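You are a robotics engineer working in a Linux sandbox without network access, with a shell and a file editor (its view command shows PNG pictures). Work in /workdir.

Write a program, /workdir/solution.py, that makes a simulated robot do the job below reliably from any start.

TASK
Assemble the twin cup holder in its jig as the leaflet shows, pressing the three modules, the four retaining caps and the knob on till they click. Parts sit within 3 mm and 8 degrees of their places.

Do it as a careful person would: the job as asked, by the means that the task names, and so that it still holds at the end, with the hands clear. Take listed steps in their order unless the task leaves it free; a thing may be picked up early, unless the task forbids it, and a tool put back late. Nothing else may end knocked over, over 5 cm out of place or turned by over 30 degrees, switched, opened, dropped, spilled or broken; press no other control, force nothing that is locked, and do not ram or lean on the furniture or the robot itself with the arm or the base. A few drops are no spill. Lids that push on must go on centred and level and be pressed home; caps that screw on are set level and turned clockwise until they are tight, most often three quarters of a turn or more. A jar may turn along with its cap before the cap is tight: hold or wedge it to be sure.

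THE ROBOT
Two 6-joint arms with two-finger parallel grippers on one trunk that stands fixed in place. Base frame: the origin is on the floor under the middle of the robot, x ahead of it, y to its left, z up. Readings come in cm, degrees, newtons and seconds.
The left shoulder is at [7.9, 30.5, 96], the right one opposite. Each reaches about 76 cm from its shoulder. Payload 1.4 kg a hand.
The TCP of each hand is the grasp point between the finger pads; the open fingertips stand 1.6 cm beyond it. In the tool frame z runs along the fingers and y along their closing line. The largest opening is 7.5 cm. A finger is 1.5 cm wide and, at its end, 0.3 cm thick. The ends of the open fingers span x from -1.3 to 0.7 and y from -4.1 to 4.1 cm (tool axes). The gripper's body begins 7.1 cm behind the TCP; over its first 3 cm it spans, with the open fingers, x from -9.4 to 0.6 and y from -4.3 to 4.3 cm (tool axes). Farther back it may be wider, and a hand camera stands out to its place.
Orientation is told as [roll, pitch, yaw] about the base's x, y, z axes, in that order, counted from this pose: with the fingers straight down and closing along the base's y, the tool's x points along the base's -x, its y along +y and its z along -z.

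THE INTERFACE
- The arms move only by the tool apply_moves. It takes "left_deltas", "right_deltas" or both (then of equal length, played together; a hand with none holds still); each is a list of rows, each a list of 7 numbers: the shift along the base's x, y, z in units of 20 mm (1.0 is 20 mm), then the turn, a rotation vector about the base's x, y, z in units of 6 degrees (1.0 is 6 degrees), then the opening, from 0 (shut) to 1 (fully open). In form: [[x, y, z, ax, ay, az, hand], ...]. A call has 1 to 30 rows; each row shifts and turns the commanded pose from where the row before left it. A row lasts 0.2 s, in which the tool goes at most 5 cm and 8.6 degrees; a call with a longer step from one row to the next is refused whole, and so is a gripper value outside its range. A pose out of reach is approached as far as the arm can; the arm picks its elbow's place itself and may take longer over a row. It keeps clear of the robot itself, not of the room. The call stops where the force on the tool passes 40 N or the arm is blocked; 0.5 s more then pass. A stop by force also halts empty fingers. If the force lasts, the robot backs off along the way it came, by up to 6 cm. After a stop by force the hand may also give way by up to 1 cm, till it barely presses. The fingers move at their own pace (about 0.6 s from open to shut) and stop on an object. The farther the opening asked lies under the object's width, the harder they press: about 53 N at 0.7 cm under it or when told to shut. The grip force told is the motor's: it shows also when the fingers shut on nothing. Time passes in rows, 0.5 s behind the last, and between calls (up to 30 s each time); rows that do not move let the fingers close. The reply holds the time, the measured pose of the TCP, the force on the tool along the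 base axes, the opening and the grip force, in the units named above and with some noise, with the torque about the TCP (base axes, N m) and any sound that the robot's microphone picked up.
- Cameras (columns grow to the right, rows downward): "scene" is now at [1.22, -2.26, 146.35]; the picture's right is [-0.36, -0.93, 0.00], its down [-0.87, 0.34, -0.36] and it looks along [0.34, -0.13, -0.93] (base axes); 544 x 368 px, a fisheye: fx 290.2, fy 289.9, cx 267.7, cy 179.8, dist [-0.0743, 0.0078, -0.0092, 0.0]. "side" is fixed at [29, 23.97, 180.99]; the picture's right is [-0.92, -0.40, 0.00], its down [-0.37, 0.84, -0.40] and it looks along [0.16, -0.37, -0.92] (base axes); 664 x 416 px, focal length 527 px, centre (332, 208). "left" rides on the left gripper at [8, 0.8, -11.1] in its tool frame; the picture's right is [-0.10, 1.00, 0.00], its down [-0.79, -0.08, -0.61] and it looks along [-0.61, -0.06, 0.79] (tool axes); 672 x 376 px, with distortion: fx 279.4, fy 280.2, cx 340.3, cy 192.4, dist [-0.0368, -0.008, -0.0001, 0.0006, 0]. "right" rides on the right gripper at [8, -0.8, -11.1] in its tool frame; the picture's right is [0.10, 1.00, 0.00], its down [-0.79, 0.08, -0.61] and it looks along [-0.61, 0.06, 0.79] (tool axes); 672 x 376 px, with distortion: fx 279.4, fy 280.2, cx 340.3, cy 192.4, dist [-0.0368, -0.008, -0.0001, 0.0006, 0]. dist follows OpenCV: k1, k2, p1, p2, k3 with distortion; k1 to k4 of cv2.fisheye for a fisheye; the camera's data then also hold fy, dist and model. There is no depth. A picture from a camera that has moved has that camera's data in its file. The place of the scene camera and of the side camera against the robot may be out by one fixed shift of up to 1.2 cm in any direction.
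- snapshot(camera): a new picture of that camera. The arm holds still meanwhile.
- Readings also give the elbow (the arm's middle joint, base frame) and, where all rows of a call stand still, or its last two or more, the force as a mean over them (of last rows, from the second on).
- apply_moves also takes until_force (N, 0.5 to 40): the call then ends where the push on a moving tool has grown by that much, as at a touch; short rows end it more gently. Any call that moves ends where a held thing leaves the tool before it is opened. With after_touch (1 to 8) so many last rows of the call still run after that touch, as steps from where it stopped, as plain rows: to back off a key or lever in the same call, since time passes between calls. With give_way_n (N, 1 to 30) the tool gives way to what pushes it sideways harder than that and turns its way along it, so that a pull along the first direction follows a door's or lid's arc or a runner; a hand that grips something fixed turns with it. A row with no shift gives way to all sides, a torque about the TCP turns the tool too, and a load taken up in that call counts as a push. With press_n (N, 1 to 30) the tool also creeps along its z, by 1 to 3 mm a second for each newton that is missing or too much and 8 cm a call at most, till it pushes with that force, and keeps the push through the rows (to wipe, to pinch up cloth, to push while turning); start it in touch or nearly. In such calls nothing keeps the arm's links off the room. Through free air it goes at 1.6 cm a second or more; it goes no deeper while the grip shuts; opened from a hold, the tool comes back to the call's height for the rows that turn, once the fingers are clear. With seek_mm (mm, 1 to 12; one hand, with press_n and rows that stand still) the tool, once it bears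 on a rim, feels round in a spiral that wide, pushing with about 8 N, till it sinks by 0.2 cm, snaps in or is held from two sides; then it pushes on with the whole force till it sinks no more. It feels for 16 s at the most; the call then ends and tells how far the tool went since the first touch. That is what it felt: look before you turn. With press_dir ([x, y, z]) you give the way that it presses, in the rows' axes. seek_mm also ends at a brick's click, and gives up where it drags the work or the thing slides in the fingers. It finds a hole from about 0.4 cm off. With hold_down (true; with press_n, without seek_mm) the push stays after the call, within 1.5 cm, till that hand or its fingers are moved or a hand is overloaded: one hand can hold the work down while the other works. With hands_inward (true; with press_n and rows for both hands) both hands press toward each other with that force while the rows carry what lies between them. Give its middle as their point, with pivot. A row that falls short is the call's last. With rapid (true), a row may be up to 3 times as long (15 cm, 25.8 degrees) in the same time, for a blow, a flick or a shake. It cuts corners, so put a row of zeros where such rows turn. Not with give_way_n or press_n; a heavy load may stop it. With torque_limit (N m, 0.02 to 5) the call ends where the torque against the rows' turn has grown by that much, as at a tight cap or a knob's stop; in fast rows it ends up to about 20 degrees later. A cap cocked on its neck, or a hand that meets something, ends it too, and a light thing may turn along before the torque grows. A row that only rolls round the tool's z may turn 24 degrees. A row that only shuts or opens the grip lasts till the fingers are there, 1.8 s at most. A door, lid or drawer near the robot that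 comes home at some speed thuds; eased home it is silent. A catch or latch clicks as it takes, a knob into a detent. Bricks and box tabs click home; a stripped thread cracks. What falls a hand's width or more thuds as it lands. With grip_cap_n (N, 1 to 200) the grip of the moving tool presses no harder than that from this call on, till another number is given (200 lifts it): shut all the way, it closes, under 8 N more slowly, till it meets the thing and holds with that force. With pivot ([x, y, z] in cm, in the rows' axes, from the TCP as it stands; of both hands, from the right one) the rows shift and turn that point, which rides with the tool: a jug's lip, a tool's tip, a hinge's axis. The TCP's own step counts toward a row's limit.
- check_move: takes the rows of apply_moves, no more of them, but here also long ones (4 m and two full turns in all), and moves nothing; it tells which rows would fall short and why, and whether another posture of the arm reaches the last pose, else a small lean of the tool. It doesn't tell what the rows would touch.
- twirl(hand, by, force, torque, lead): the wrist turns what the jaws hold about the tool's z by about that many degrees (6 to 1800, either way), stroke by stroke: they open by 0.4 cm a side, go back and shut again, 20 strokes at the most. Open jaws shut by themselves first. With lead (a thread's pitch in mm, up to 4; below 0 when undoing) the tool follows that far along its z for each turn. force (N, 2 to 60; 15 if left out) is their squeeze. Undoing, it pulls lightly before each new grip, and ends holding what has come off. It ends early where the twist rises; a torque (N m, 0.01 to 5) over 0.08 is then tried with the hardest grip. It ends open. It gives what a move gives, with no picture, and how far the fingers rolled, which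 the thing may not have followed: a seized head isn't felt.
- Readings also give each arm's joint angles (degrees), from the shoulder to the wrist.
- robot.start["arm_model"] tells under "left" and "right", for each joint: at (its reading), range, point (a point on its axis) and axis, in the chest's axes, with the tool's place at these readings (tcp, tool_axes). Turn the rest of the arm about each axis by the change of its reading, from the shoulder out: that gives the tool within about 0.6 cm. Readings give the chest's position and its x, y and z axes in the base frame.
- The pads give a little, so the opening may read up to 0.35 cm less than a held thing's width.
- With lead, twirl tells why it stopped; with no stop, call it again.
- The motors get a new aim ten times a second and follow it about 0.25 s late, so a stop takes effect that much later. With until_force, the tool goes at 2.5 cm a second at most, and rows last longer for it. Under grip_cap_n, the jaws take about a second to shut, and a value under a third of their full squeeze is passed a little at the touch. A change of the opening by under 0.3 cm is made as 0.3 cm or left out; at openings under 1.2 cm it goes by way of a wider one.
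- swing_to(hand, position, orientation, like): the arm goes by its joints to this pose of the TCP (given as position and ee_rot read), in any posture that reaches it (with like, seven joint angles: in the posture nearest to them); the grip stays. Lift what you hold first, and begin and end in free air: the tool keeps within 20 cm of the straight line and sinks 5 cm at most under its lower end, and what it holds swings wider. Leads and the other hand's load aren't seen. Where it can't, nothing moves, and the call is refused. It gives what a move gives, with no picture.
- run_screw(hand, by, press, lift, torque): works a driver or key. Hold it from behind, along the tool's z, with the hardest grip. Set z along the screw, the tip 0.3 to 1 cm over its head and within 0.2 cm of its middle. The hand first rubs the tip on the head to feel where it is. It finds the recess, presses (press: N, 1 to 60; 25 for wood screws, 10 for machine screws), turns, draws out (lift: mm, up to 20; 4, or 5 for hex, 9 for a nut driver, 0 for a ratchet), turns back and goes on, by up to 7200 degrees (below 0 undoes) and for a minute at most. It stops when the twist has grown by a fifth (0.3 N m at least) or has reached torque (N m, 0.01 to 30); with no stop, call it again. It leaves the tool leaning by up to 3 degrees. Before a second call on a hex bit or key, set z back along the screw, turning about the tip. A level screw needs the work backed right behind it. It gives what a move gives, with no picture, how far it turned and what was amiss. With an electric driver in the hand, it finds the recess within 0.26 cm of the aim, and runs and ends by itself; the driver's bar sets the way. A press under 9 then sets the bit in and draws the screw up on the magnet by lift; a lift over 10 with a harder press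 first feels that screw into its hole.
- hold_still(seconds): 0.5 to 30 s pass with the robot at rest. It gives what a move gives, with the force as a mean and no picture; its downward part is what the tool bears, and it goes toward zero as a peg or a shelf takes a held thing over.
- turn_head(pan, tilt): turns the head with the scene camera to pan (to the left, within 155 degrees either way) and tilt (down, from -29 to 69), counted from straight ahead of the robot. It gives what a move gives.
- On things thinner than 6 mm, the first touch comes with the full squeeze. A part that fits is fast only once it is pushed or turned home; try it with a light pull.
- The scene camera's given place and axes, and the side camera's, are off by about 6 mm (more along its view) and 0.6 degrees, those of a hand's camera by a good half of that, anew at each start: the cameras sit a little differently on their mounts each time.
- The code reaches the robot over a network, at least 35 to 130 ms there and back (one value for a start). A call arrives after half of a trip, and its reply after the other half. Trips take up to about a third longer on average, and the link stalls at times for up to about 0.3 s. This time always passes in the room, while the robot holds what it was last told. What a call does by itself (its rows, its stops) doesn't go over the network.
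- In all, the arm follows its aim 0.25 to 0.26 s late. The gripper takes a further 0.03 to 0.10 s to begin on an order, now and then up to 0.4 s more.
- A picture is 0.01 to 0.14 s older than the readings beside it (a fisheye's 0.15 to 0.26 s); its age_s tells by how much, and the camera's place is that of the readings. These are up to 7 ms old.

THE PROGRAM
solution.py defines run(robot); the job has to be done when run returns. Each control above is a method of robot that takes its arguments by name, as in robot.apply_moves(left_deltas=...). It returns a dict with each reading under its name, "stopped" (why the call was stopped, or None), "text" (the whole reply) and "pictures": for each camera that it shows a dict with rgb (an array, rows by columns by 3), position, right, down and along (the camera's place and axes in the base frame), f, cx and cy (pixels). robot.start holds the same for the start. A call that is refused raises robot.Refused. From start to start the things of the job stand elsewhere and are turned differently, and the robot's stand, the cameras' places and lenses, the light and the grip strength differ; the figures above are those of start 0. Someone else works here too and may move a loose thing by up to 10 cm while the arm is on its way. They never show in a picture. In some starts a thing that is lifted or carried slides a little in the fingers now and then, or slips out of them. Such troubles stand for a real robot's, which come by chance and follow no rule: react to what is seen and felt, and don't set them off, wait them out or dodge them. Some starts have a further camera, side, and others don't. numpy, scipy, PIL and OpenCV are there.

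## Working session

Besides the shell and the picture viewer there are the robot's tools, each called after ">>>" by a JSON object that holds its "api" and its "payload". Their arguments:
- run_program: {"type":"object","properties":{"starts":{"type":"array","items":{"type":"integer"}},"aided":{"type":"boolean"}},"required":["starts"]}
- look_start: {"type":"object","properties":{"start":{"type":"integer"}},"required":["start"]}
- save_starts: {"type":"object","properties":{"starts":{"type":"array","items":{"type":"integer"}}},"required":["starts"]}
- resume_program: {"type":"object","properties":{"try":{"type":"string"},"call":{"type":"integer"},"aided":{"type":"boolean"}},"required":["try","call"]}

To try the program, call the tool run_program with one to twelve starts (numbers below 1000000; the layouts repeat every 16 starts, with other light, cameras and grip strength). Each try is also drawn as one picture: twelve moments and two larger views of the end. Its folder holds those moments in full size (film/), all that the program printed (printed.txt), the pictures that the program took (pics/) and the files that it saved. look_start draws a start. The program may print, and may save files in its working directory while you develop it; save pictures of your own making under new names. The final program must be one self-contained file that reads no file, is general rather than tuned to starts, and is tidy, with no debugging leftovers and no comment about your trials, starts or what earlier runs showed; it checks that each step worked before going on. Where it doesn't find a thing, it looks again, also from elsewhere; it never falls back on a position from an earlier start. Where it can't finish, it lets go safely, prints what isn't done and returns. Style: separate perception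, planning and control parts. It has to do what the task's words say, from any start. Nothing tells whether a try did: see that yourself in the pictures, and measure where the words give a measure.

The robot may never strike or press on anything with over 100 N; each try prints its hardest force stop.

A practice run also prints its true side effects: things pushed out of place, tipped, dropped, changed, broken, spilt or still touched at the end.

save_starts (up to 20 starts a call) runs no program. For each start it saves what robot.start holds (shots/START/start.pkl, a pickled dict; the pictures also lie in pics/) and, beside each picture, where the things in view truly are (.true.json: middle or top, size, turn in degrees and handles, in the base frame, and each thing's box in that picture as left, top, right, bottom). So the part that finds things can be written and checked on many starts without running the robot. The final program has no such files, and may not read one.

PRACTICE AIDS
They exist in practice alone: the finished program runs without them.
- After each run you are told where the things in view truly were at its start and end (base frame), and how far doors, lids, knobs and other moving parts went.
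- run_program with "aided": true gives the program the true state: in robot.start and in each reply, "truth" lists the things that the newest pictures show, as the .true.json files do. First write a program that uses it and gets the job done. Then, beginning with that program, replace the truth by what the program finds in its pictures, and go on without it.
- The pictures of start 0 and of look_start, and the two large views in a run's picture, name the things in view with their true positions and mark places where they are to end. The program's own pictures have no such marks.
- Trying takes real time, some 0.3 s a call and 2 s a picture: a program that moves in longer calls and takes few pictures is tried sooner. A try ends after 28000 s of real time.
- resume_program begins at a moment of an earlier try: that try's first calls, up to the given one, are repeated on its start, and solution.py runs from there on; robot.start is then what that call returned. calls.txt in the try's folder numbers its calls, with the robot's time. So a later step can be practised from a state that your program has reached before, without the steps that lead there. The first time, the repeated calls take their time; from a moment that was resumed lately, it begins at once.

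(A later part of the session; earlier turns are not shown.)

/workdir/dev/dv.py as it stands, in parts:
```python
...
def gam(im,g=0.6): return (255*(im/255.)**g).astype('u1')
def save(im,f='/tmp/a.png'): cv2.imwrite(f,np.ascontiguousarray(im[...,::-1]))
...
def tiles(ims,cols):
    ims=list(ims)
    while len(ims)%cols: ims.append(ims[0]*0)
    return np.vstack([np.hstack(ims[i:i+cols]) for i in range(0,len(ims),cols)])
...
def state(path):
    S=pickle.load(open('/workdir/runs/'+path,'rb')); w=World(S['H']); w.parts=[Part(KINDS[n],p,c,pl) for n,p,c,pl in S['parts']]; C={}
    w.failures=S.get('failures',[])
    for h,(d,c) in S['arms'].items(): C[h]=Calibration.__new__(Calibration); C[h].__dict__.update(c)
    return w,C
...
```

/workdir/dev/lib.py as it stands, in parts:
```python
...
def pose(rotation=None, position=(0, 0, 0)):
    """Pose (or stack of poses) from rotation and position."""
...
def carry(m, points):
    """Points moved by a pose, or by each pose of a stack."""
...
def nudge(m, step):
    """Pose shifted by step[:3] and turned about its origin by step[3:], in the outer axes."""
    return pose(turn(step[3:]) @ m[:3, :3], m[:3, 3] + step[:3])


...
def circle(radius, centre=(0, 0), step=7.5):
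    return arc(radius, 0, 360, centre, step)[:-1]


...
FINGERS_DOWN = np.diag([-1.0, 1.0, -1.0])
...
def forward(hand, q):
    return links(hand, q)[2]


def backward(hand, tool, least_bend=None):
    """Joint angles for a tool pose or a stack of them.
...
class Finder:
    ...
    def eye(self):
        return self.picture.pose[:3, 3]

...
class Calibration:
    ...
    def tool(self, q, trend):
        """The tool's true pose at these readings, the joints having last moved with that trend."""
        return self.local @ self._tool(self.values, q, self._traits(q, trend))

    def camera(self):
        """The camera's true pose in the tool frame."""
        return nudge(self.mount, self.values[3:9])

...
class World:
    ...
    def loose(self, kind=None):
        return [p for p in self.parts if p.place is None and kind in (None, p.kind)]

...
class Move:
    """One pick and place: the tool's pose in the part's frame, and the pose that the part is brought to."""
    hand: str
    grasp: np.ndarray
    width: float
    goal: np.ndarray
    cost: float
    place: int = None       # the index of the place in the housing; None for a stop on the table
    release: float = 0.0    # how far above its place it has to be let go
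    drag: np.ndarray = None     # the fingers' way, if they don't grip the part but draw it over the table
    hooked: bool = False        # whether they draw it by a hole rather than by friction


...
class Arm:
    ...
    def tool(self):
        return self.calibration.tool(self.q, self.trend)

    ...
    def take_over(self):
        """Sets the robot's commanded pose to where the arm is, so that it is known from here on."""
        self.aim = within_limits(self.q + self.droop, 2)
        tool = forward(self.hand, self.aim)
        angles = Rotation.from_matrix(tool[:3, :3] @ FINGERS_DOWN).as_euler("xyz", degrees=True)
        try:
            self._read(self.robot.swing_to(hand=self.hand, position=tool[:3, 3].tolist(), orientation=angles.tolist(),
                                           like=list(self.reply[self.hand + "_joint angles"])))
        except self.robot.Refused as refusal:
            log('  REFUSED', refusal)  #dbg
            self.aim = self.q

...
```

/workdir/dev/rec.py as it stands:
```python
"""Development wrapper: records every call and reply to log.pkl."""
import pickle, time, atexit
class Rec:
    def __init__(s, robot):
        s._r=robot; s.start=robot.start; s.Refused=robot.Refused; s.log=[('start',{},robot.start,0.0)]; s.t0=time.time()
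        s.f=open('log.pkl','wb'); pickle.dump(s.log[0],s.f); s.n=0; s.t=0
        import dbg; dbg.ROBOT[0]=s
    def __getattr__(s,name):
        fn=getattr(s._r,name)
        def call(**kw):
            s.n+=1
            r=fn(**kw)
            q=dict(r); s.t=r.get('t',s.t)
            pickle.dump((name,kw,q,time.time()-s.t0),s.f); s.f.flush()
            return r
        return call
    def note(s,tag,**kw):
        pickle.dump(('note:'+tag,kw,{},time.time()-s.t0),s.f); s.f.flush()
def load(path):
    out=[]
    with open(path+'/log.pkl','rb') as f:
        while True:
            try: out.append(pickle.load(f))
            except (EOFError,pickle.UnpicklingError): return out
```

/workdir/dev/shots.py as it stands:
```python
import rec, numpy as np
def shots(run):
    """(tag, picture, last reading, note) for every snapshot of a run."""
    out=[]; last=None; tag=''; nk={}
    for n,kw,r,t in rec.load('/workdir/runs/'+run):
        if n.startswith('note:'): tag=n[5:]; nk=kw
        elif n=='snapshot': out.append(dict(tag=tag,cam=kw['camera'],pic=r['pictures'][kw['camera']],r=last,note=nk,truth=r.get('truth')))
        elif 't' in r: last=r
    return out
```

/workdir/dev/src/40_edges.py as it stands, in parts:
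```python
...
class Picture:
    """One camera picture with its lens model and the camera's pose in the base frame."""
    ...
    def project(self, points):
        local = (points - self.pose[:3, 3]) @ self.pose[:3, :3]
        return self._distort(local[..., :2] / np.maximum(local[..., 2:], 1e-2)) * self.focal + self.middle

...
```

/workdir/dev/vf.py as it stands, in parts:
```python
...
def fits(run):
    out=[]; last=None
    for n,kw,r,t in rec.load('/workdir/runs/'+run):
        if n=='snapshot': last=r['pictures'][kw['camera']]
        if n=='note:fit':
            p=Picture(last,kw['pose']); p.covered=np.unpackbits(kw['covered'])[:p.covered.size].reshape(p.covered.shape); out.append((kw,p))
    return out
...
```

```bash
cd /workdir/dev; python - <<'E'
from vf import *
L=rec.load('/workdir/runs/022_start32'); w,C=state('022_start32/state_897.pkl')
cap=[p for p in w.loose() if p.kind.name=='cap'][0]
ims=[]; t=0
for n,kw,r,_ in L:
    if 't' in r: t=r['t']; last=r
    if n=='snapshot' and 1455<t<1515:
        d=r['pictures']['right']; a=last['right_joint angles']; q=np.array([a[0],a[1],a[3],a[4],-(a[5]-90),-a[6]])
        p=Picture(d,C['right'].tool(q,np.zeros(6))@C['right'].camera()); im=gam(p.rgb,.7).copy()
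        u=p.project(cap.middle); cv2.circle(im,(int(u[0]),int(u[1])),14,(255,0,255),1)
        P=np.array([(x,28.5,-6) for x in np.arange(0,24.1,1)]+[(36.5,y,-6) for y in np.arange(0,40,1)])
        for u in p.project(carry(w.housing,P)):
            if np.abs(u).max()<2000: cv2.circle(im,(int(u[0]),int(u[1])),2,(255,0,0),-1)
        im=np.ascontiguousarray(im[::-1,::-1]); cv2.putText(im,str(t),(3,24),0,.8,(255,255,0),2); ims.append(cv2.resize(im,None,fx=.6,fy=.6,interpolation=cv2.INTER_AREA))
save(tiles(ims,4))
E
```

```text
(no output)
```

View /tmp/a.png

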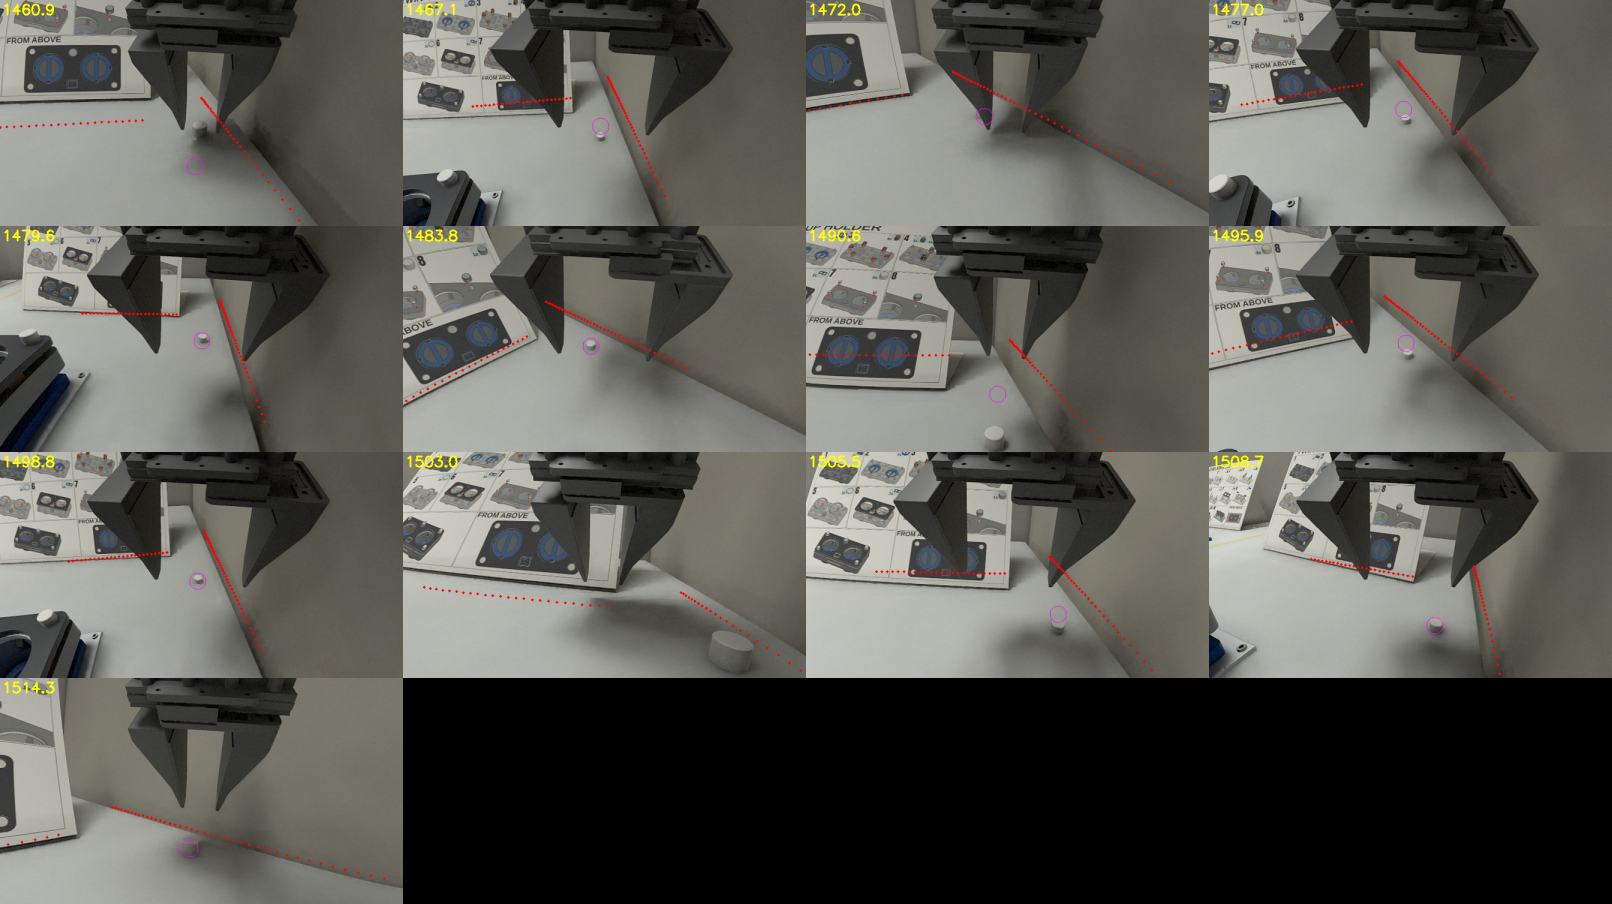

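```bash
cd /workdir/dev; grep "anchor #31[14]" ../runs/022_start32/out.txt; python - <<'E'
from dv import *
L=rec.load('/workdir/runs/022_start32'); t=0
for n,kw,r,_ in L:
    if 't' in r:
        t=r['t']
        if 1453<t<1516: print(t,n[:5],len(kw.get('right_deltas',[])),r['right_position'],r['right_joint angles'],'F',r['right_wrist_force'],'T',r['right_ft_torque'],r['chest position'],r['right_elbow'])
    if n=='snapshot' and 1453<t<1516: print('    snap',r['taken'],r['text'][:150] if t<1462 else '')
E
ls ../runs/022_start32/film
```

```text
1467   anchor #311 .21 159 [.40 .03 -.31 .21 -1.42 1.47]
1499   anchor #314 .61 142 [.03 -.17 .01 -.56 .46 -.60]
1454.5 apply 7 [46.33, -7.08, 87.52] [20.6, 39.3, 0.0, 78.3, 57.3, 79.7, 97.3] F [0.4, 1.2, -1.3] T [-0.02, -0.04, -0.05] [0.01, -0.0, 96.02] [23.5, -23.41, 116.4]
1460.9 apply 28 [65.7, -47.78, 81.26] [-16.3, 71.5, 0.0, 34.3, 39.6, 92.0, 4.0] F [-9.2, 2.8, 0.8] T [-0.02, 0.0, 0.05] [0.01, -0.0, 96.02] [31.9, -37.6, 104.4]
    snap  taken
1463.8 apply 15 [55.59, -45.46, 87.24] [-17.2, 63.7, 0.0, 31.0, 71.7, 91.1, 1.9] F [6.9, -2.3, -0.4] T [0.02, 0.05, 0.05] [0.01, -0.0, 96.02] [30.5, -37.59, 107.7]
1464.7 swing 0 [56.29, -45.84, 87.4] [-17.3, 64.4, 0.0, 29.4, 71.0, 91.1, 1.9] F [3.2, -1.0, 0.9] T [0.02, -0.09, -0.02] [0.01, -0.0, 96.02] [30.63, -37.72, 107.4]
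1467.1 apply 9 [51.68, -45.02, 90.3] [-18.1, 41.1, 0.0, 65.9, 54.3, 90.3, 0.4] F [6.7, -1.0, 0.5] T [-0.03, 0.06, -0.07] [0.01, -0.0, 96.02] [24.41, -36.01, 115.89]
    snap  
1472.0 apply 17 [61.83, -46.69, 77.65] [-14.3, 66.0, 0.0, 51.6, 35.0, 105.7, 29.2] F [7.7, -2.9, -1.6] T [0.02, 0.08, 0.02] [0.01, -0.0, 96.02] [31.3, -36.41, 106.7]
    snap  
1477.0 apply 18 [53.28, -43.26, 85.25] [-15.6, 46.6, 0.0, 67.8, 48.1, 93.7, 12.8] F [5.1, -0.6, 0.9] T [-0.01, 0.07, -0.07] [0.01, -0.0, 96.02] [26.4, -35.69, 114.09]
    snap  
1479.6 apply 7 [51.41, -46.75, 85.2] [-20.6, 39.6, 0.0, 81.1, 36.2, 86.1, -10.8] F [5.6, -1.6, -1.1] T [-0.02, 0.05, -0.06] [0.01, -0.0, 96.02] [23.59, -36.6, 116.4]
    snap  
1483.8 apply 12 [56.92, -38.58, 86.67] [-9.3, 52.6, 0.0, 53.7, 58.8, 101.9, 48.3] F [-6.3, 1.0, -0.1] T [0.03, -0.06, 0.06] [0.01, -0.0, 96.02] [28.7, -33.7, 112.0]
    snap  
1490.6 apply 24 [65.45, -48.01, 81.01] [-16.9, 59.3, 0.0, 63.2, 13.5, 90.1, 1.2] F [1.6, -1.5, 1.0] T [0.02, 0.06, -0.06] [0.01, -0.0, 96.02] [29.59, -37.21, 109.5]
    snap  
1495.9 apply 22 [56.27, -41.48, 84.03] [-11.9, 49.6, 0.0, 65.8, 44.0, 99.4, 25.4] F [5.1, -1.4, 0.8] T [-0.01, 0.06, 0.06] [0.01, -0.0, 96.02] [27.59, -34.6, 113.09]
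    snap  
1498.8 apply 7 [51.96, -44.97, 90.57] [-17.9, 41.1, 0.0, 65.3, 54.3, 90.6, 0.9] F [2.7, -0.7, -1.6] T [-0.03, -0.02, -0.07] [0.01, -0.0, 96.02] [24.38, -35.91, 115.89]
    snap  
1503.0 apply 10 [73.86, -40.96, 80.31] [-10.7, 76.7, 0.0, 35.0, 16.7, 82.5, -4.9] F [-7.6, 1.1, 1.7] T [-0.02, 0.07, -0.04] [0.01, -0.0, 96.02] [33.19, -35.1, 102.12]
    snap  
1505.5 apply 8 [62.46, -39.99, 83.47] [-10.0, 52.6, 0.0, 65.4, 27.6, 90.6, 1.4] F [6.8, -1.8, -1.2] T [0.01, -0.03, 0.07] [0.01, -0.0, 96.02] [28.6, -34.01, 112.0]
    snap  
1508.7 apply 7 [62.65, -45.02, 84.01] [-16.8, 58.1, 0.0, 53.5, 36.7, 77.5, -21.9] F [-8.0, 3.5, -0.7] T [-0.04, -0.05, -0.08] [0.01, -0.0, 96.02] [29.41, -37.1, 109.99]
    snap  
1514.3 apply 14 [65.32, -46.64, 80.85] [-8.1, 63.8, 0.0, 57.0, 21.1, 129.3, 44.1] F [-5.7, 0.9, 0.4] T [0.09, 0.07, 0.04] [0.01, -0.0, 96.02] [31.41, -33.59, 107.62]
    snap  
00_0s.png
01_38s.png
02_119s.png
03_171s.png
04_264s.png
05_369s.png
06_575s.png
07_790s.png
08_978s.png
09_1143s.png
10_1412s.png
11_1647s.png
```

```bash
cd /workdir/dev; python - <<'E'
from dv import *
L=rec.load('/workdir/runs/022_start32'); w,C=state('022_start32/state_897.pkl'); cal=C['right']; cal.local=np.eye(4)
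cap=[p for p in w.loose() if p.kind.name=='cap'][0]
S=pickle.load(open('/workdir/runs/022_start32/state_897.pkl','rb')); aim=S['arms']['right'][0]['aim']; T=forward('right',aim); print(S['arms']['right'][0]['friction'],S['arms']['right'][0]['droop'])
obs={1460.9:(339,160),1490.6:(357,22),1467.1:(343,150),1477.0:(346,178),1495.9:(341,163),1505.5:(252,85)}
for n,kw,r,_ in L:
    if 't' in r: t=r['t']
    if 't' in r and 1455<t<1510:
        if n=='swing_to': T=pose(Rotation.from_euler('xyz',kw['orientation'],degrees=True).as_matrix()@FINGERS_DOWN,kw['position']); continue
        path=[]
        for row in kw['right_deltas']: T=nudge(T,np.array(row[:6])*np.repeat([2,6],3)); path.append(T)
        a=r['right_joint angles']; q=np.array([a[0],a[1],a[3],a[4],-(a[5]-90),-a[6]])
        Q=backward('right',np.array(path),0.); print(t,'aim-q',Q[-1]-q)
    if n=='snapshot' and t in obs:
        d=r['pictures']['right']
        print('   obs',obs[t],'path',[tuple(Picture(d,cal.tool(x-(Q[-1]-q),np.zeros(6))@cal.camera()).project(cap.middle).astype(int).tolist()) for x in Q[-8:]],d['age_s'])
E
```

```text
[0.47 1.29 0.68 0.88 0.72 0.85] [-0.23 -0.23  0.42 -0.63 -0.02  0.27]
1460.9 aim-q [-0.64  1.06 -0.46 -1.04 -0.5  -0.39]
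   obs (339, 160) path [(251, 162), (262, 145), (276, 128), (293, 114), (314, 104), (333, 100), (344, 99), (344, 99)] 0.084
1463.8 aim-q [ -0.85 -11.59  22.32 -18.16   1.19   1.73]
1467.1 aim-q [-0.42 -2.32  1.42 -1.35  0.51  0.68]
   obs (343, 150) path [(342, 163), (342, 161), (342, 161), (342, 161), (341, 163), (341, 164), (341, 165), (341, 165)] 0.075
1472.0 aim-q [ 0.68 -2.28  0.58 -0.84 -0.73 -0.81]
1477.0 aim-q [-0.27 -0.71  1.39 -1.16  0.62  0.77]
   obs (346, 178) path [(357, 109), (346, 114), (346, 122), (346, 134), (346, 149), (346, 186), (345, 194), (345, 194)] 0.083
1479.6 aim-q [-0.53 -2.11  0.81 -0.94  0.73  1.2 ]
1483.8 aim-q [ 0.42  1.7  -1.29  1.1  -0.72 -0.8 ]
1490.6 aim-q [-0.21  0.56  1.53 -1.52  0.36  0.45]
   obs (357, 22) path [(365, -112), (364, -90), (360, -49), (357, -8), (354, 39), (351, 76), (350, 96), (350, 96)] 0.073
1495.9 aim-q [ 0.27 -0.8   0.98 -1.19 -0.37 -0.56]
   obs (341, 163) path [(343, 84), (343, 91), (342, 100), (342, 112), (341, 131), (342, 171), (342, 181), (342, 181)] 0.089
1498.8 aim-q [-0.5  -1.92 -0.32  0.79  0.76  1.04]
1503.0 aim-q [ 0.28  1.4  -0.93 -2.    0.79  0.91]
1505.5 aim-q [ 0.39 -1.63  0.14  1.46 -0.55 -0.83]
   obs (252, 85) path [(160, -22), (150, -9), (184, 22), (210, 52), (231, 80), (243, 97), (249, 106), (249, 106)] 0.101
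1508.7 aim-q [-0.32  1.96 -1.7   1.24  0.71  0.96]
```

```bash
cd /workdir/dev; wc -l src/*.py; cat src/80_fit.py
```

```text
   102 src/10_geometry.py
   176 src/20_shapes.py
   146 src/25_robot.py
   212 src/30_parts.py
   185 src/40_edges.py
   129 src/45_search.py
   352 src/47_finding.py
    79 src/50_calibration.py
    86 src/55_world.py
   182 src/57_watch.py
    78 src/58_survey.py
   101 src/60_clearance.py
   180 src/62_grasps.py
    94 src/63_drags.py
    41 src/64_paths.py
    47 src/66_views.py
   233 src/70_arm.py
   153 src/72_hands.py
   172 src/80_fit.py
   223 src/85_handle.py
    70 src/90_job.py
  3041 total
# ======================================================================================
# Control: fitting a held part
# ======================================================================================

DOWN = -Z_AXIS


class Fitter:
    """Brings a held part into its place. The arm is soft, so the housing's walls can guide the part."""

    INSET = 0.25
    # For parts that go in level: how well they are aimed, and how deep they are once they have found their way.
    LEVEL = {"mat": (0.15, 0.6), "ring": (0.08, 0.3), "bezel": (0.06, 0.5), "cap": (0.06, 0.3), "knob": (0.06, 0.3),
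             "dimmer": (0.06, 0.35), "lamp": (0.06, 0.35), "charger": (0.06, 0.35)}
    # The attempts in which a part goes in corner first.
    TILTED = {"grip finger": range(6), "ring": (0, 1, 3, 4), "dimmer": (2, 5), "lamp": (2, 5), "charger": (2, 5)}

    def __init__(self, hold, move, hands, watcher):
        self.hold, self.arm, self.kind = hold, hold.arm, hold.part.kind
        self.hands, self.watcher, self.space = hands, watcher, hands.space(hold.part)
        self.goal, self.release = move.goal, move.release
        self.mouth = lifted(self.goal, self.kind.entry)

    def offset(self, point=(0, 0, 0)):
        """Where a point of the part is, in the part's axes, from where it is as the part enters."""
        return carry(inverse(self.mouth) @ self.hold.now, point) - point

    def above(self, more=0.0):
        """The tool's pose with the part clear over its place."""
        return lifted(self.mouth, 0.9 + more) @ inverse(self.hold.pose)

    def _close_in(self):
        """Comes down from well above the place, once the housing and the part have shown together."""
        for aside, more in ((0, 3), (0, 6), (6, 4), (-6, 4)):
            stand = shift(*aside * self.watcher.world.housing[:3, 1]) @ self.above(more)
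            if self.space.cost(self.arm.hand, stand[None], lift=0.0)[0] >= NEVER:
                continue
            self.hands.travel(self.arm, stand, self.hold)
            anchored, held = self.watcher.over_housing(self.hold, 1.5, 0.8)
            if self.kind.flat and not held:
                raise Setback(f"a {self.kind.name} does not sit in the fingers as it should")
            if anchored:
                if self.space.collides(self.arm.hand, self.above()):
                    raise Setback(f"a {self.kind.name} has slid too far in the fingers")
                self.arm.slide(self.above(2.0 * bool(aside)))
                return
        raise Setback("the housing can't be made out")

    def _hover(self, landing, point, height, tolerance):
        """Brings the part to where the shoulder alone will lower it to a pose."""
        held = self.hold.pose @ shift(*point)
        start = self.arm.arc(landing @ inverse(self.hold.pose), held[:3, 3], height) @ held
        return self.arm.trim(held, start, tolerance)

    def _touch(self, point, depth, force=1.0):
        """Lowers the part till a point of it is so deep, or till it rests on something."""
        on_tool = carry(self.hold.pose, point)
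        self.arm.lower(on_tool, self.offset(point)[2] + depth, force)
        if self.offset(point)[2] > 0.05 - depth / 2:
            self.arm.lower(on_tool, self.offset(point)[2] + depth, force + 1.2)

    def _sink(self, force):
        """Pushes the part straight down to where it is let go."""
        arm, now = self.arm, self.hold.now
        end = lifted(self.goal, self.release - 0.1)
        tools = straight(now, end, 0.45) @ inverse(self.hold.pose)
        arm.push(arm.readings_for(tools), [force * DOWN] * len(tools), self.hold.pose[:3, 3])

    def _sound(self):
        """Rests the part on the housing beside its place: one camera alone can't tell how far away it is."""
        level, point = self.watcher.world.top_level(), self.hold.pose[:3, 3]
        spot = plan_sounding(self.space, self.hold, self.goal, level)
        if spot is not None:
            high = self.above()[2, 3]
            self.arm.slide(lifted(spot, self.mouth[2, 3] + 0.9 - level) @ inverse(self.hold.pose), 0.15)
            self._hover(spot, np.zeros(3), 0.8, 0.2)
            self.arm.lower(point, self.hold.now[2, 3] - level + 0.2, 2.0)
            self.watcher.resting(self.hold, level)
            self.arm.slide(lifted(self.arm.tool, high - self.arm.tool[2, 3]), 0.2)
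            self.arm.slide(self.above(), 0.15)

    def _corners(self):
        """The corners that may go first, those best that the arm reaches with ease, by the fingers and in view."""
        def drawback(signs):
            tool = self.mouth @ self.kind.tilted(signs) @ inverse(self.hold.pose)
            favoured = tool[:3, 0] @ self.mouth[:3, :2] + carry(inverse(self.hold.pose), PAD)[:2] * self.kind.flat
            return self.space.posture_cost(self.arm.hand, tool)[0] - favoured @ signs
        ranked = sorted(self.kind.corners, key=drawback)
        return [np.array(signs) for signs in ranked[:2] if drawback(signs) < drawback(ranked[0]) + 8]

    def _corner_first(self, signs):
        """Dips one corner of the tilted part into the pocket, slides it against the walls and rights it."""
        arm, way, corner = self.arm, np.r_[signs, 0.0], self.kind.corner(signs)
        dip, weight = (0.4, 0.3) if self.kind.flat else (0.15, 1.0)

        def at(height, share, inset=0.0):
            return self.mouth @ shift(*(height * Z_AXIS - inset * way)) @ self.kind.tilted(signs, share)

        self._hover(at(0.05 - dip, 1, self.INSET), corner, 0.4 + dip, 0.12)
        log(' hover', signs, self.offset(corner) * (*signs, 1))  #dbg
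        self._touch(corner, dip)
        inside = -self.offset(corner)[:2] * signs
        log(' touch', self.offset(corner) * (*signs, 1))  #dbg
        if inside.min() < 0.03 or inside.max() > 0.55:
            return
        point, push = carry(self.hold.pose, corner), self.mouth[:3, :3] @ unit(way)
        for force in (2.3, 3.3, 4.3):
            step = arm.wrist_step(point, self.mouth[:3, :2] @ (signs * (inside + 0.03)) + 0.1 * weight * DOWN)
            step[[1, 5]] = max(step[1], 0.05), 0
            forces = np.outer((1.5, 1.5, 2, 2.5), weight * DOWN) + np.outer((0.5, 0.9, 1, 1), force * push)
            arm.push([arm.q + step] * 4, forces, point, 0)
            inside = -self.offset(corner)[:2] * signs
            log(' bias', force, self.offset(corner) * (*signs, 1))  #dbg
            if inside.max() < 0:
                break
        if inside.min() < -0.7:
            return
        heights = self.offset(corner)[2] - weight * np.array([0.03, 0.08, 0.15, 0.25, 0.4])
        poses = np.array([at(height, share) for height, share in zip(heights, (0.8, 0.6, 0.4, 0.2, 0))])
        arm.push(arm.readings_for(poses @ inverse(self.hold.pose)),
                 3 * weight * DOWN + np.outer((1, 1, 0.9, 0.6, 0.2), min(force, 3) * push), point, 0)
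        log(' right', self.offset())  #dbg
        self._sink(1 + 2 * weight)
        log(' sunk', self.offset())  #dbg

    def _level(self, aside):
        """Lowers the level part, aimed so far aside, and stirs it if it comes to rest too high."""
        origin, (tolerance, deep) = np.zeros(3), self.LEVEL[self.kind.name]
        self._hover(self.mouth @ shift(*aside), origin, 0.35, tolerance)
        log(' hover', self.offset())  #dbg
        self._touch(origin, deep + 0.1)
        log(' touch', self.offset())  #dbg
        for radius in (0.15, 0.25):
            if self.offset()[2] > -deep:
                self.arm.stir(self.hold.pose[:3, 3], radius, 1.5, 0.5 * (self.kind.shape.radius > 6))
                log(' stir', self.offset())  #dbg
        if 0.2 + self.release - self.kind.entry < self.offset()[2] < -deep:
            self._sink(2.0)
            log(' sunk', self.offset())  #dbg

    def _seen_inside(self):
        """Whether the picture shows the part within its place."""
        self.arm.relax()
        self.watcher.over_housing(self.hold)
        offset = self.offset()
        log(' seen', offset)  #dbg
        return norm(offset[:2]) < (0.7 if offset[2] < -1.2 else 0.35) and offset[2] < -min(0.3, 0.5 * self.kind.entry)

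    def insert(self):
        """Tries till the part has gone in, and brings it down to where it may be let go."""
        self._close_in()
        aside = np.zeros(2)
        for attempt in range(6):
            self.watcher.over_housing(self.hold)
            if not self.kind.flat and attempt % 3 == 0:
                self._sound()
                self.watcher.over_housing(self.hold)
            if attempt in self.TILTED.get(self.kind.name, ()):
                corners = self._corners()
                self._corner_first(corners[attempt % len(corners)])
            else:
                self._level(aside)
            seen = self._seen_inside()
            log('ATTEMPT', self.kind.name, attempt, 'tilt' if attempt in self.TILTED.get(self.kind.name, ()) else 'level', seen)  #dbg
            if seen:
                if self.offset()[2] > 0.7 + self.release - self.kind.entry:
                    self._sink(2.0)
                    log(' resunk', self.offset())  #dbg
                return
            aside = -0.1 * unit(self.offset()[:2])
            self.arm.slide(self.above(), 0.2)
        raise Setback(f"a {self.kind.name} won't go into its place")
```

```bash
cd /workdir/dev; cat src/85_handle.py src/90_job.py
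```

```text
# ======================================================================================
# Control: handling the parts
# ======================================================================================

CLICK_FORCES = (10, 18, 24, 29, 33, 37, 41)


class Handler:
    """Brings loose parts into the housing, move by move, and checks each move."""

    def __init__(self, hands, watcher, scout):
        self.hands, self.watcher, self.scout, self.world = hands, watcher, scout, hands.world
        self.lost_at = None     # where a part that is missing was last known to be
        self.trying = None      # the hand and the tool pose of the step in hand

    def _lose(self, part, place):
        """Forgets where a part is, so that it is searched for."""
        self.world.parts.remove(part)
        self.lost_at = place
        return Setback(f"a {part.kind.name} is not where it should be")

    def _approach(self, part):
        """Plans the part's next move and hovers over it, till the plan holds for what the hand sees there."""
        for _ in range(5):
            space = self.hands.space(part)
            move = plan_move(space, self.world, part)
            log('plan', part.kind.name, move.hand, 'drag' * (move.drag is not None), 'lean', round(lean_of(part.pose @ move.grasp)), round(lean_of(move.goal @ move.grasp)), 'cost', float(move.cost), 'place', move.place, move.release, 'pad', carry(move.grasp, PAD))  #dbg
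            if move.cost >= NEVER:
                raise Setback(f"a {part.kind.name} lies out of reach")
            arm, planned, gripping = self.hands.arms[move.hand], part.pose @ move.grasp, move.drag is None
            opening, before = move.width + gripping * OPENING_MARGIN, part.pose
            hover = lifted(planned, max(HOVER, np.ptp(carry(before, part.kind.shape.vertices)[:, 2]) + 3) if gripping else 3.5)
            self.trying = arm.hand, planned
            hidden = space.blind(hover, carry(planned, PAD)) and self.hands.face(part.middle, 22, hands=[arm.hand])
            if not hidden:
                self.hands.travel(arm, hover, opening=opening)
            if not self.watcher.locate(arm, part):
                raise self._lose(part, part.middle)
            if part.kind.two_faced and part.certainty < 0.2:
                self.scout.inspect(part)
                part.certainty = max(part.certainty, 0.2)
                continue
            change = gap(part.pose @ move.grasp, planned)
            if not gripping:
                move.grasp = inverse(part.pose) @ shift(*change[:3]) @ planned
            cost = self.hands.space(part).cost(move.hand, (part.pose @ move.grasp)[None], opening)[0]
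            if norm(change[:3]) < 1.5 and norm(change[3:]) < 12 and cost < NEVER:
                if hidden:
                    self.hands.travel(arm, hover, opening=opening)
                    self.watcher.anchor(arm, arm.look())
                return arm, move
        raise Setback(f"no grasp of a {part.kind.name} holds good")

    @staticmethod
    def _descend(arm, tool, point):
        """Comes down on a pose from above, aimed by a point on the tool."""
        arm.slide(lifted(tool, 1.8))
        arm.trim(shift(*point), lifted(tool, 1.8) @ shift(*point), 0.2)
        arm.slide(tool, 0.15)
        short = carry(arm.tool, point)[2] - carry(tool, point)[2]
        if short > 0.25:
            arm.lower(point, short, 0.3)

    def _drag(self, arm, part, move):
        """Draws a part along stretch by stretch, harder where it sticks, and not on if the fingers slip off it."""
        start, way, length = part.pose @ move.grasp, unit(move.drag), norm(move.drag)
        tip = TIP - np.sign(start[2, 1]) * Y_AXIS * move.width / 2
        weight, pull = (0.2 if move.hooked else 2.5), 1.0
        self._descend(arm, lifted(start, 0.3), tip)
        arm.lower(tip, 0.8, 1.0 if move.hooked else 2.0)
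        start = lifted(start, (carry(arm.tool, tip) - carry(start, tip))[2])
        log(' on', move.hooked, gap(arm.tool @ shift(*tip), part.pose @ move.grasp @ shift(*tip)))  #dbg
        for _ in range(10):
            before = carry(arm.tool, tip) - carry(start, tip)
            if before @ way > length - 0.4 or before[2] < -0.9:
                break
            stretch = min(length - before @ way, 2.0)
            tools = straight(arm.tool, shift(*way * (before @ way + stretch)) @ lifted(start, -0.06 * weight), 0.6)
            arm.push(arm.readings_for(tools), [weight * DOWN + pull * way] * len(tools), tip)
            log(' dragged', pull, gap(arm.tool @ shift(*tip), start @ shift(*tip)), move.drag)  #dbg
            if (carry(arm.tool, tip) - carry(start, tip) - before) @ way < stretch / 2:
                pull = min(pull + 1.5, 7.0)
        arm.relax()
        arm.rise(HOVER)
        lane = np.vstack([carry(part.pose, part.kind.shape.skin[::3]) + way * far for far in np.arange(0, length, 0.7)])
        for other in self.world.loose():
            if other is not part and other.kind.shape.distance(carry(inverse(other.pose), lane)).min() < 0:
                self._lose(other, other.middle)
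        self._lose(part, part.middle + 0.6 * move.drag)
        self.world.failures.append(self.trying)

    def _pick(self, arm, part, move):
        tool = part.pose @ move.grasp
        self._descend(arm, tool, PAD)
        if part.kind.flat:
            arm.lower(PAD, max(arm.tool[2, 3] - tool[2, 3], 0) + 0.1, 0.7)
        log(' at', gap(tool @ shift(*PAD), arm.tool @ shift(*PAD)))  #dbg
        held = inverse(arm.tool) @ part.pose
        arm.set_grip(0)
        log(' grip', arm.width, move.width)  #dbg
        if abs(arm.width + 0.12 - move.width) > 0.3:
            arm.set_grip(move.width + OPENING_MARGIN)
            arm.rise(HOVER)
            raise Setback(f"the grip missed a {part.kind.name}")
        return Hold(arm, part, pinched(held, move.grasp), arm.width)

    @staticmethod
    def _release(hold):
        hold.part.pose = hold.now
        hold.arm.set_grip(hold.width + 0.1 + RELEASE_MARGIN)
        hold.arm.rise(HOVER)

    def _set_down(self, hold, goal):
        arm, kind = hold.arm, hold.part.kind
        tool = goal @ inverse(hold.pose)
        self.hands.travel(arm, lifted(tool, 2.0), hold)
        arm.slide(tool, 0.15)
        arm.lower(hold.pose[:3, 3], hold.now[2, 3] - goal[2, 3] + 0.1, 0.5)
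        log(' set', gap(hold.now, goal))  #dbg
        self._release(hold)
        hold.part.pose = settled(kind, hold.part.pose, carry(goal, kind.shape.vertices)[:, 2].min())

    def _put_back(self, hold, origin):
        """Ends a hold after a setback: the part goes back where it came from, unless it has left the fingers."""
        hold.pose = hold.first
        for _ in range(4):
            if hold.firm:
                with suppress(Halted):
                    self._set_down(hold, origin)
        if not hold.arm.grip:
            self._lose(hold.part, carry(hold.now, hold.part.kind.shape.centre))
            self._release(hold)

    def _poke(self, part, goal, forces):
        """Presses a part that sits in its place down with the fingertips; gives the arm that did it."""
        kind, space = part.kind, self.hands.space(part)
        body = kind.shape.prisms[0].vertices()
        top = kind.shape.skin[np.abs(kind.shape.skin[:, 2] - body[:, 2].max()) < 0.05].mean(0)
        shaft, proud = kind.height - top[2], max(part.pose[2, 3] - goal[2, 3], 0)
        opening = 0.95 * (shaft > 0.5)
        cost, tool, hand = min(((*plan_poke(space, hand, carry(lifted(goal, 0.3), top), opening), hand) for hand in HANDS),
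                               key=lambda option: option[0])
        if cost >= NEVER:
            raise Setback(f"a {kind.name} can't be pressed home")
        arm, tool = self.hands.arms[hand], lifted(tool, proud - 0.3)
        self.trying = hand, tool
        self.hands.travel(arm, lifted(tool, shaft + 1.5), opening=opening)
        self.watcher.anchor(arm, arm.look(), [(kind.shape, part.pose)], part)
        arm.trim(shift(*TIP_EDGE), lifted(tool, shaft + 0.5) @ shift(*TIP_EDGE), 0.1)
        if opening:
            arm.slide(arm.arc(tool, TIP_EDGE, 0.5), 0.1)
        arm.lower(TIP_EDGE, arm.tool[2, 3] - tool[2, 3] + 0.2, 1.0)
        arm.lower(TIP_EDGE, arm.tool[2, 3] - tool[2, 3] + proud + 0.1, 3.0)
        log(' poke', hand, cost, lean_of(tool), carry(inverse(goal) @ arm.tool, TIP_EDGE) - top)  #dbg
        if carry(inverse(goal) @ arm.tool, TIP_EDGE)[2] > top[2] - 0.3:
            arm.press(TIP_EDGE, forces)
        arm.rise(HOVER)
        return arm

    def _check(self, arm, part, place):
        """The step from its place of a part that was let go there. If need be it looks again from elsewhere."""
        step = self.watcher.in_place(arm, part, place) if arm else None
        for bearing in (0, 60, -60):
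            if step is None and (arm := self.hands.face(part.middle, 18, bearing, -5)):
                step = self.watcher.in_place(arm, part, place)
        if step is None:
            raise self._lose(part, part.middle)
        return step

    def _seat(self, arm, part, place, clicks):
        """Sees that a part that sits in its place is home, and presses it there if not. Else it stays loose."""
        kind = part.kind
        goal = most_like(kind, self.world.housing @ kind.places[place], part.pose)
        proud, askew = (0.17, 2.5) if kind.name == "ring" else (0.2 if kind.clicks else 0.3, 6.0)
        for pokes in range(4):
            if kind.clicks and self.hands.clicks > clicks:
                break
            step = self._check(arm, part, place)
            part.pose = nudge(goal, step)
            if step[2] < proud and norm(step[3:]) < askew and pokes >= 2 * kind.clicks:
                break
            if pokes == 3 or kind.name in ("ring", "bezel"):
                part.stuck = True
                raise Setback(f"a {kind.name} won't go home")
            arm = self._poke(part, goal, CLICK_FORCES if kind.clicks else (6,))
        part.pose, part.place = goal, place

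    def _carry(self, arm, part, move):
        kind, clicks = part.kind, self.hands.clicks
        if move.place is not None:      # of the part's like turns, take the one that ends as its place is turned
            spin = inverse(move.goal) @ self.world.housing @ kind.places[move.place]
            part.pose, move.goal, move.grasp = part.pose @ spin, move.goal @ spin, inverse(spin) @ move.grasp
        hold, origin, part.stuck = self._pick(arm, part, move), part.pose, False
        try:
            arm.rise(4.0)
            if not self.watcher.in_hand(hold, arm.look(), 1.5) and kind.flat:
                raise Setback(f"a {kind.name} does not sit in the fingers as it should")
            if move.place is None:
                self._set_down(hold, move.goal)
                return
            self.trying = arm.hand, move.goal @ move.grasp
            Fitter(hold, move, self.hands, self.watcher).insert()
            if kind.stud and self.hands.clicks == clicks:
                arm.press(hold.pose[:3, 3], CLICK_FORCES[:4])
            self._release(hold)
        except Setback:
            self._put_back(hold, origin)
            raise
        self._seat(arm, part, move.place, clicks)

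    def advance(self, part):
        """Makes the next move on a part's way into the housing. What fails is tried another way next time."""
        self.trying, place = None, self.world.place_under(part)
        try:
            if place is not None and not part.stuck:
                self._seat(None, part, place, self.hands.clicks)
            else:
                arm, move = self._approach(part)
                (self._carry if move.drag is None else self._drag)(arm, part, move)
        except Setback:
            part.setbacks += 1
            self.world.failures += filter(None, [self.trying])
            raise
# ======================================================================================
# The job
# ======================================================================================

class Job:
    """Works through the leaflet."""

    MOVES_PER_PART = 14

    def __init__(self, robot):
        arms = {hand: Arm(robot, hand) for hand in HANDS}
        for arm in arms.values():
            arm.take_over()
        self.world = World(find_housing(robot, arms))
        self.hands, self.watcher = Hands(arms, self.world), Watcher(self.world)
        self.scout = Scout(self.hands, self.watcher)
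        self.handler = Handler(self.hands, self.watcher, self.scout)

    def _next_part(self, kind):
        """The loose part of a kind that lies best. One that has gone astray is searched for first."""
        world, place, self.handler.lost_at = self.world, self.handler.lost_at, None
        if world.missing(kind) and (place is not None or not world.loose(kind)):
            self.scout.search(kind, place)
        if not world.loose(kind):
            raise Impasse(f"a {kind.name} is nowhere to be seen")
        return min(world.loose(kind),
                   key=lambda part: (not part.aloft, part.setbacks // 2, norm(part.middle - world.housing[:3, 3])))

    def fit_one(self, kind):
        """Brings one more part of a kind into the housing."""
        wanted, trouble = len(self.world.free_places(kind)) - 1, "it takes too many moves"
        for _ in range(self.MOVES_PER_PART):
            try:
                self.handler.advance(self._next_part(kind))
            except Setback as setback:
                log('SETBACK', repr(setback))  #dbg
                trouble = setback
            if len(self.world.free_places(kind)) == wanted:
                return
        raise Impasse(f"a {kind.name} does not get into the housing ({trouble})")

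    def assemble(self):
        self.scout.take_stock()
        for kind in KINDS.values():
            while self.world.free_places(kind):
                self.fit_one(kind)

    def remaining(self):
        return ", ".join(f"{count} x {kind.name}" for kind in KINDS.values()
                         if (count := len(self.world.free_places(kind))))

    def withdraw(self):
        """Takes both hands clear of the work."""
        for _ in range(3):
            with suppress(Halted):
                self.hands.park()


def run(robot):
    try:
        job = Job(robot)
    except (Impasse, Setback) as trouble:
        print(f"Nothing is assembled: {trouble}.")
        return
    try:
        job.assemble()
        print("The cup holder is assembled.")
    except Impasse as trouble:
        print(f"Not finished: {trouble}. Still to be fitted: {job.remaining()}.")
    job.withdraw()
```

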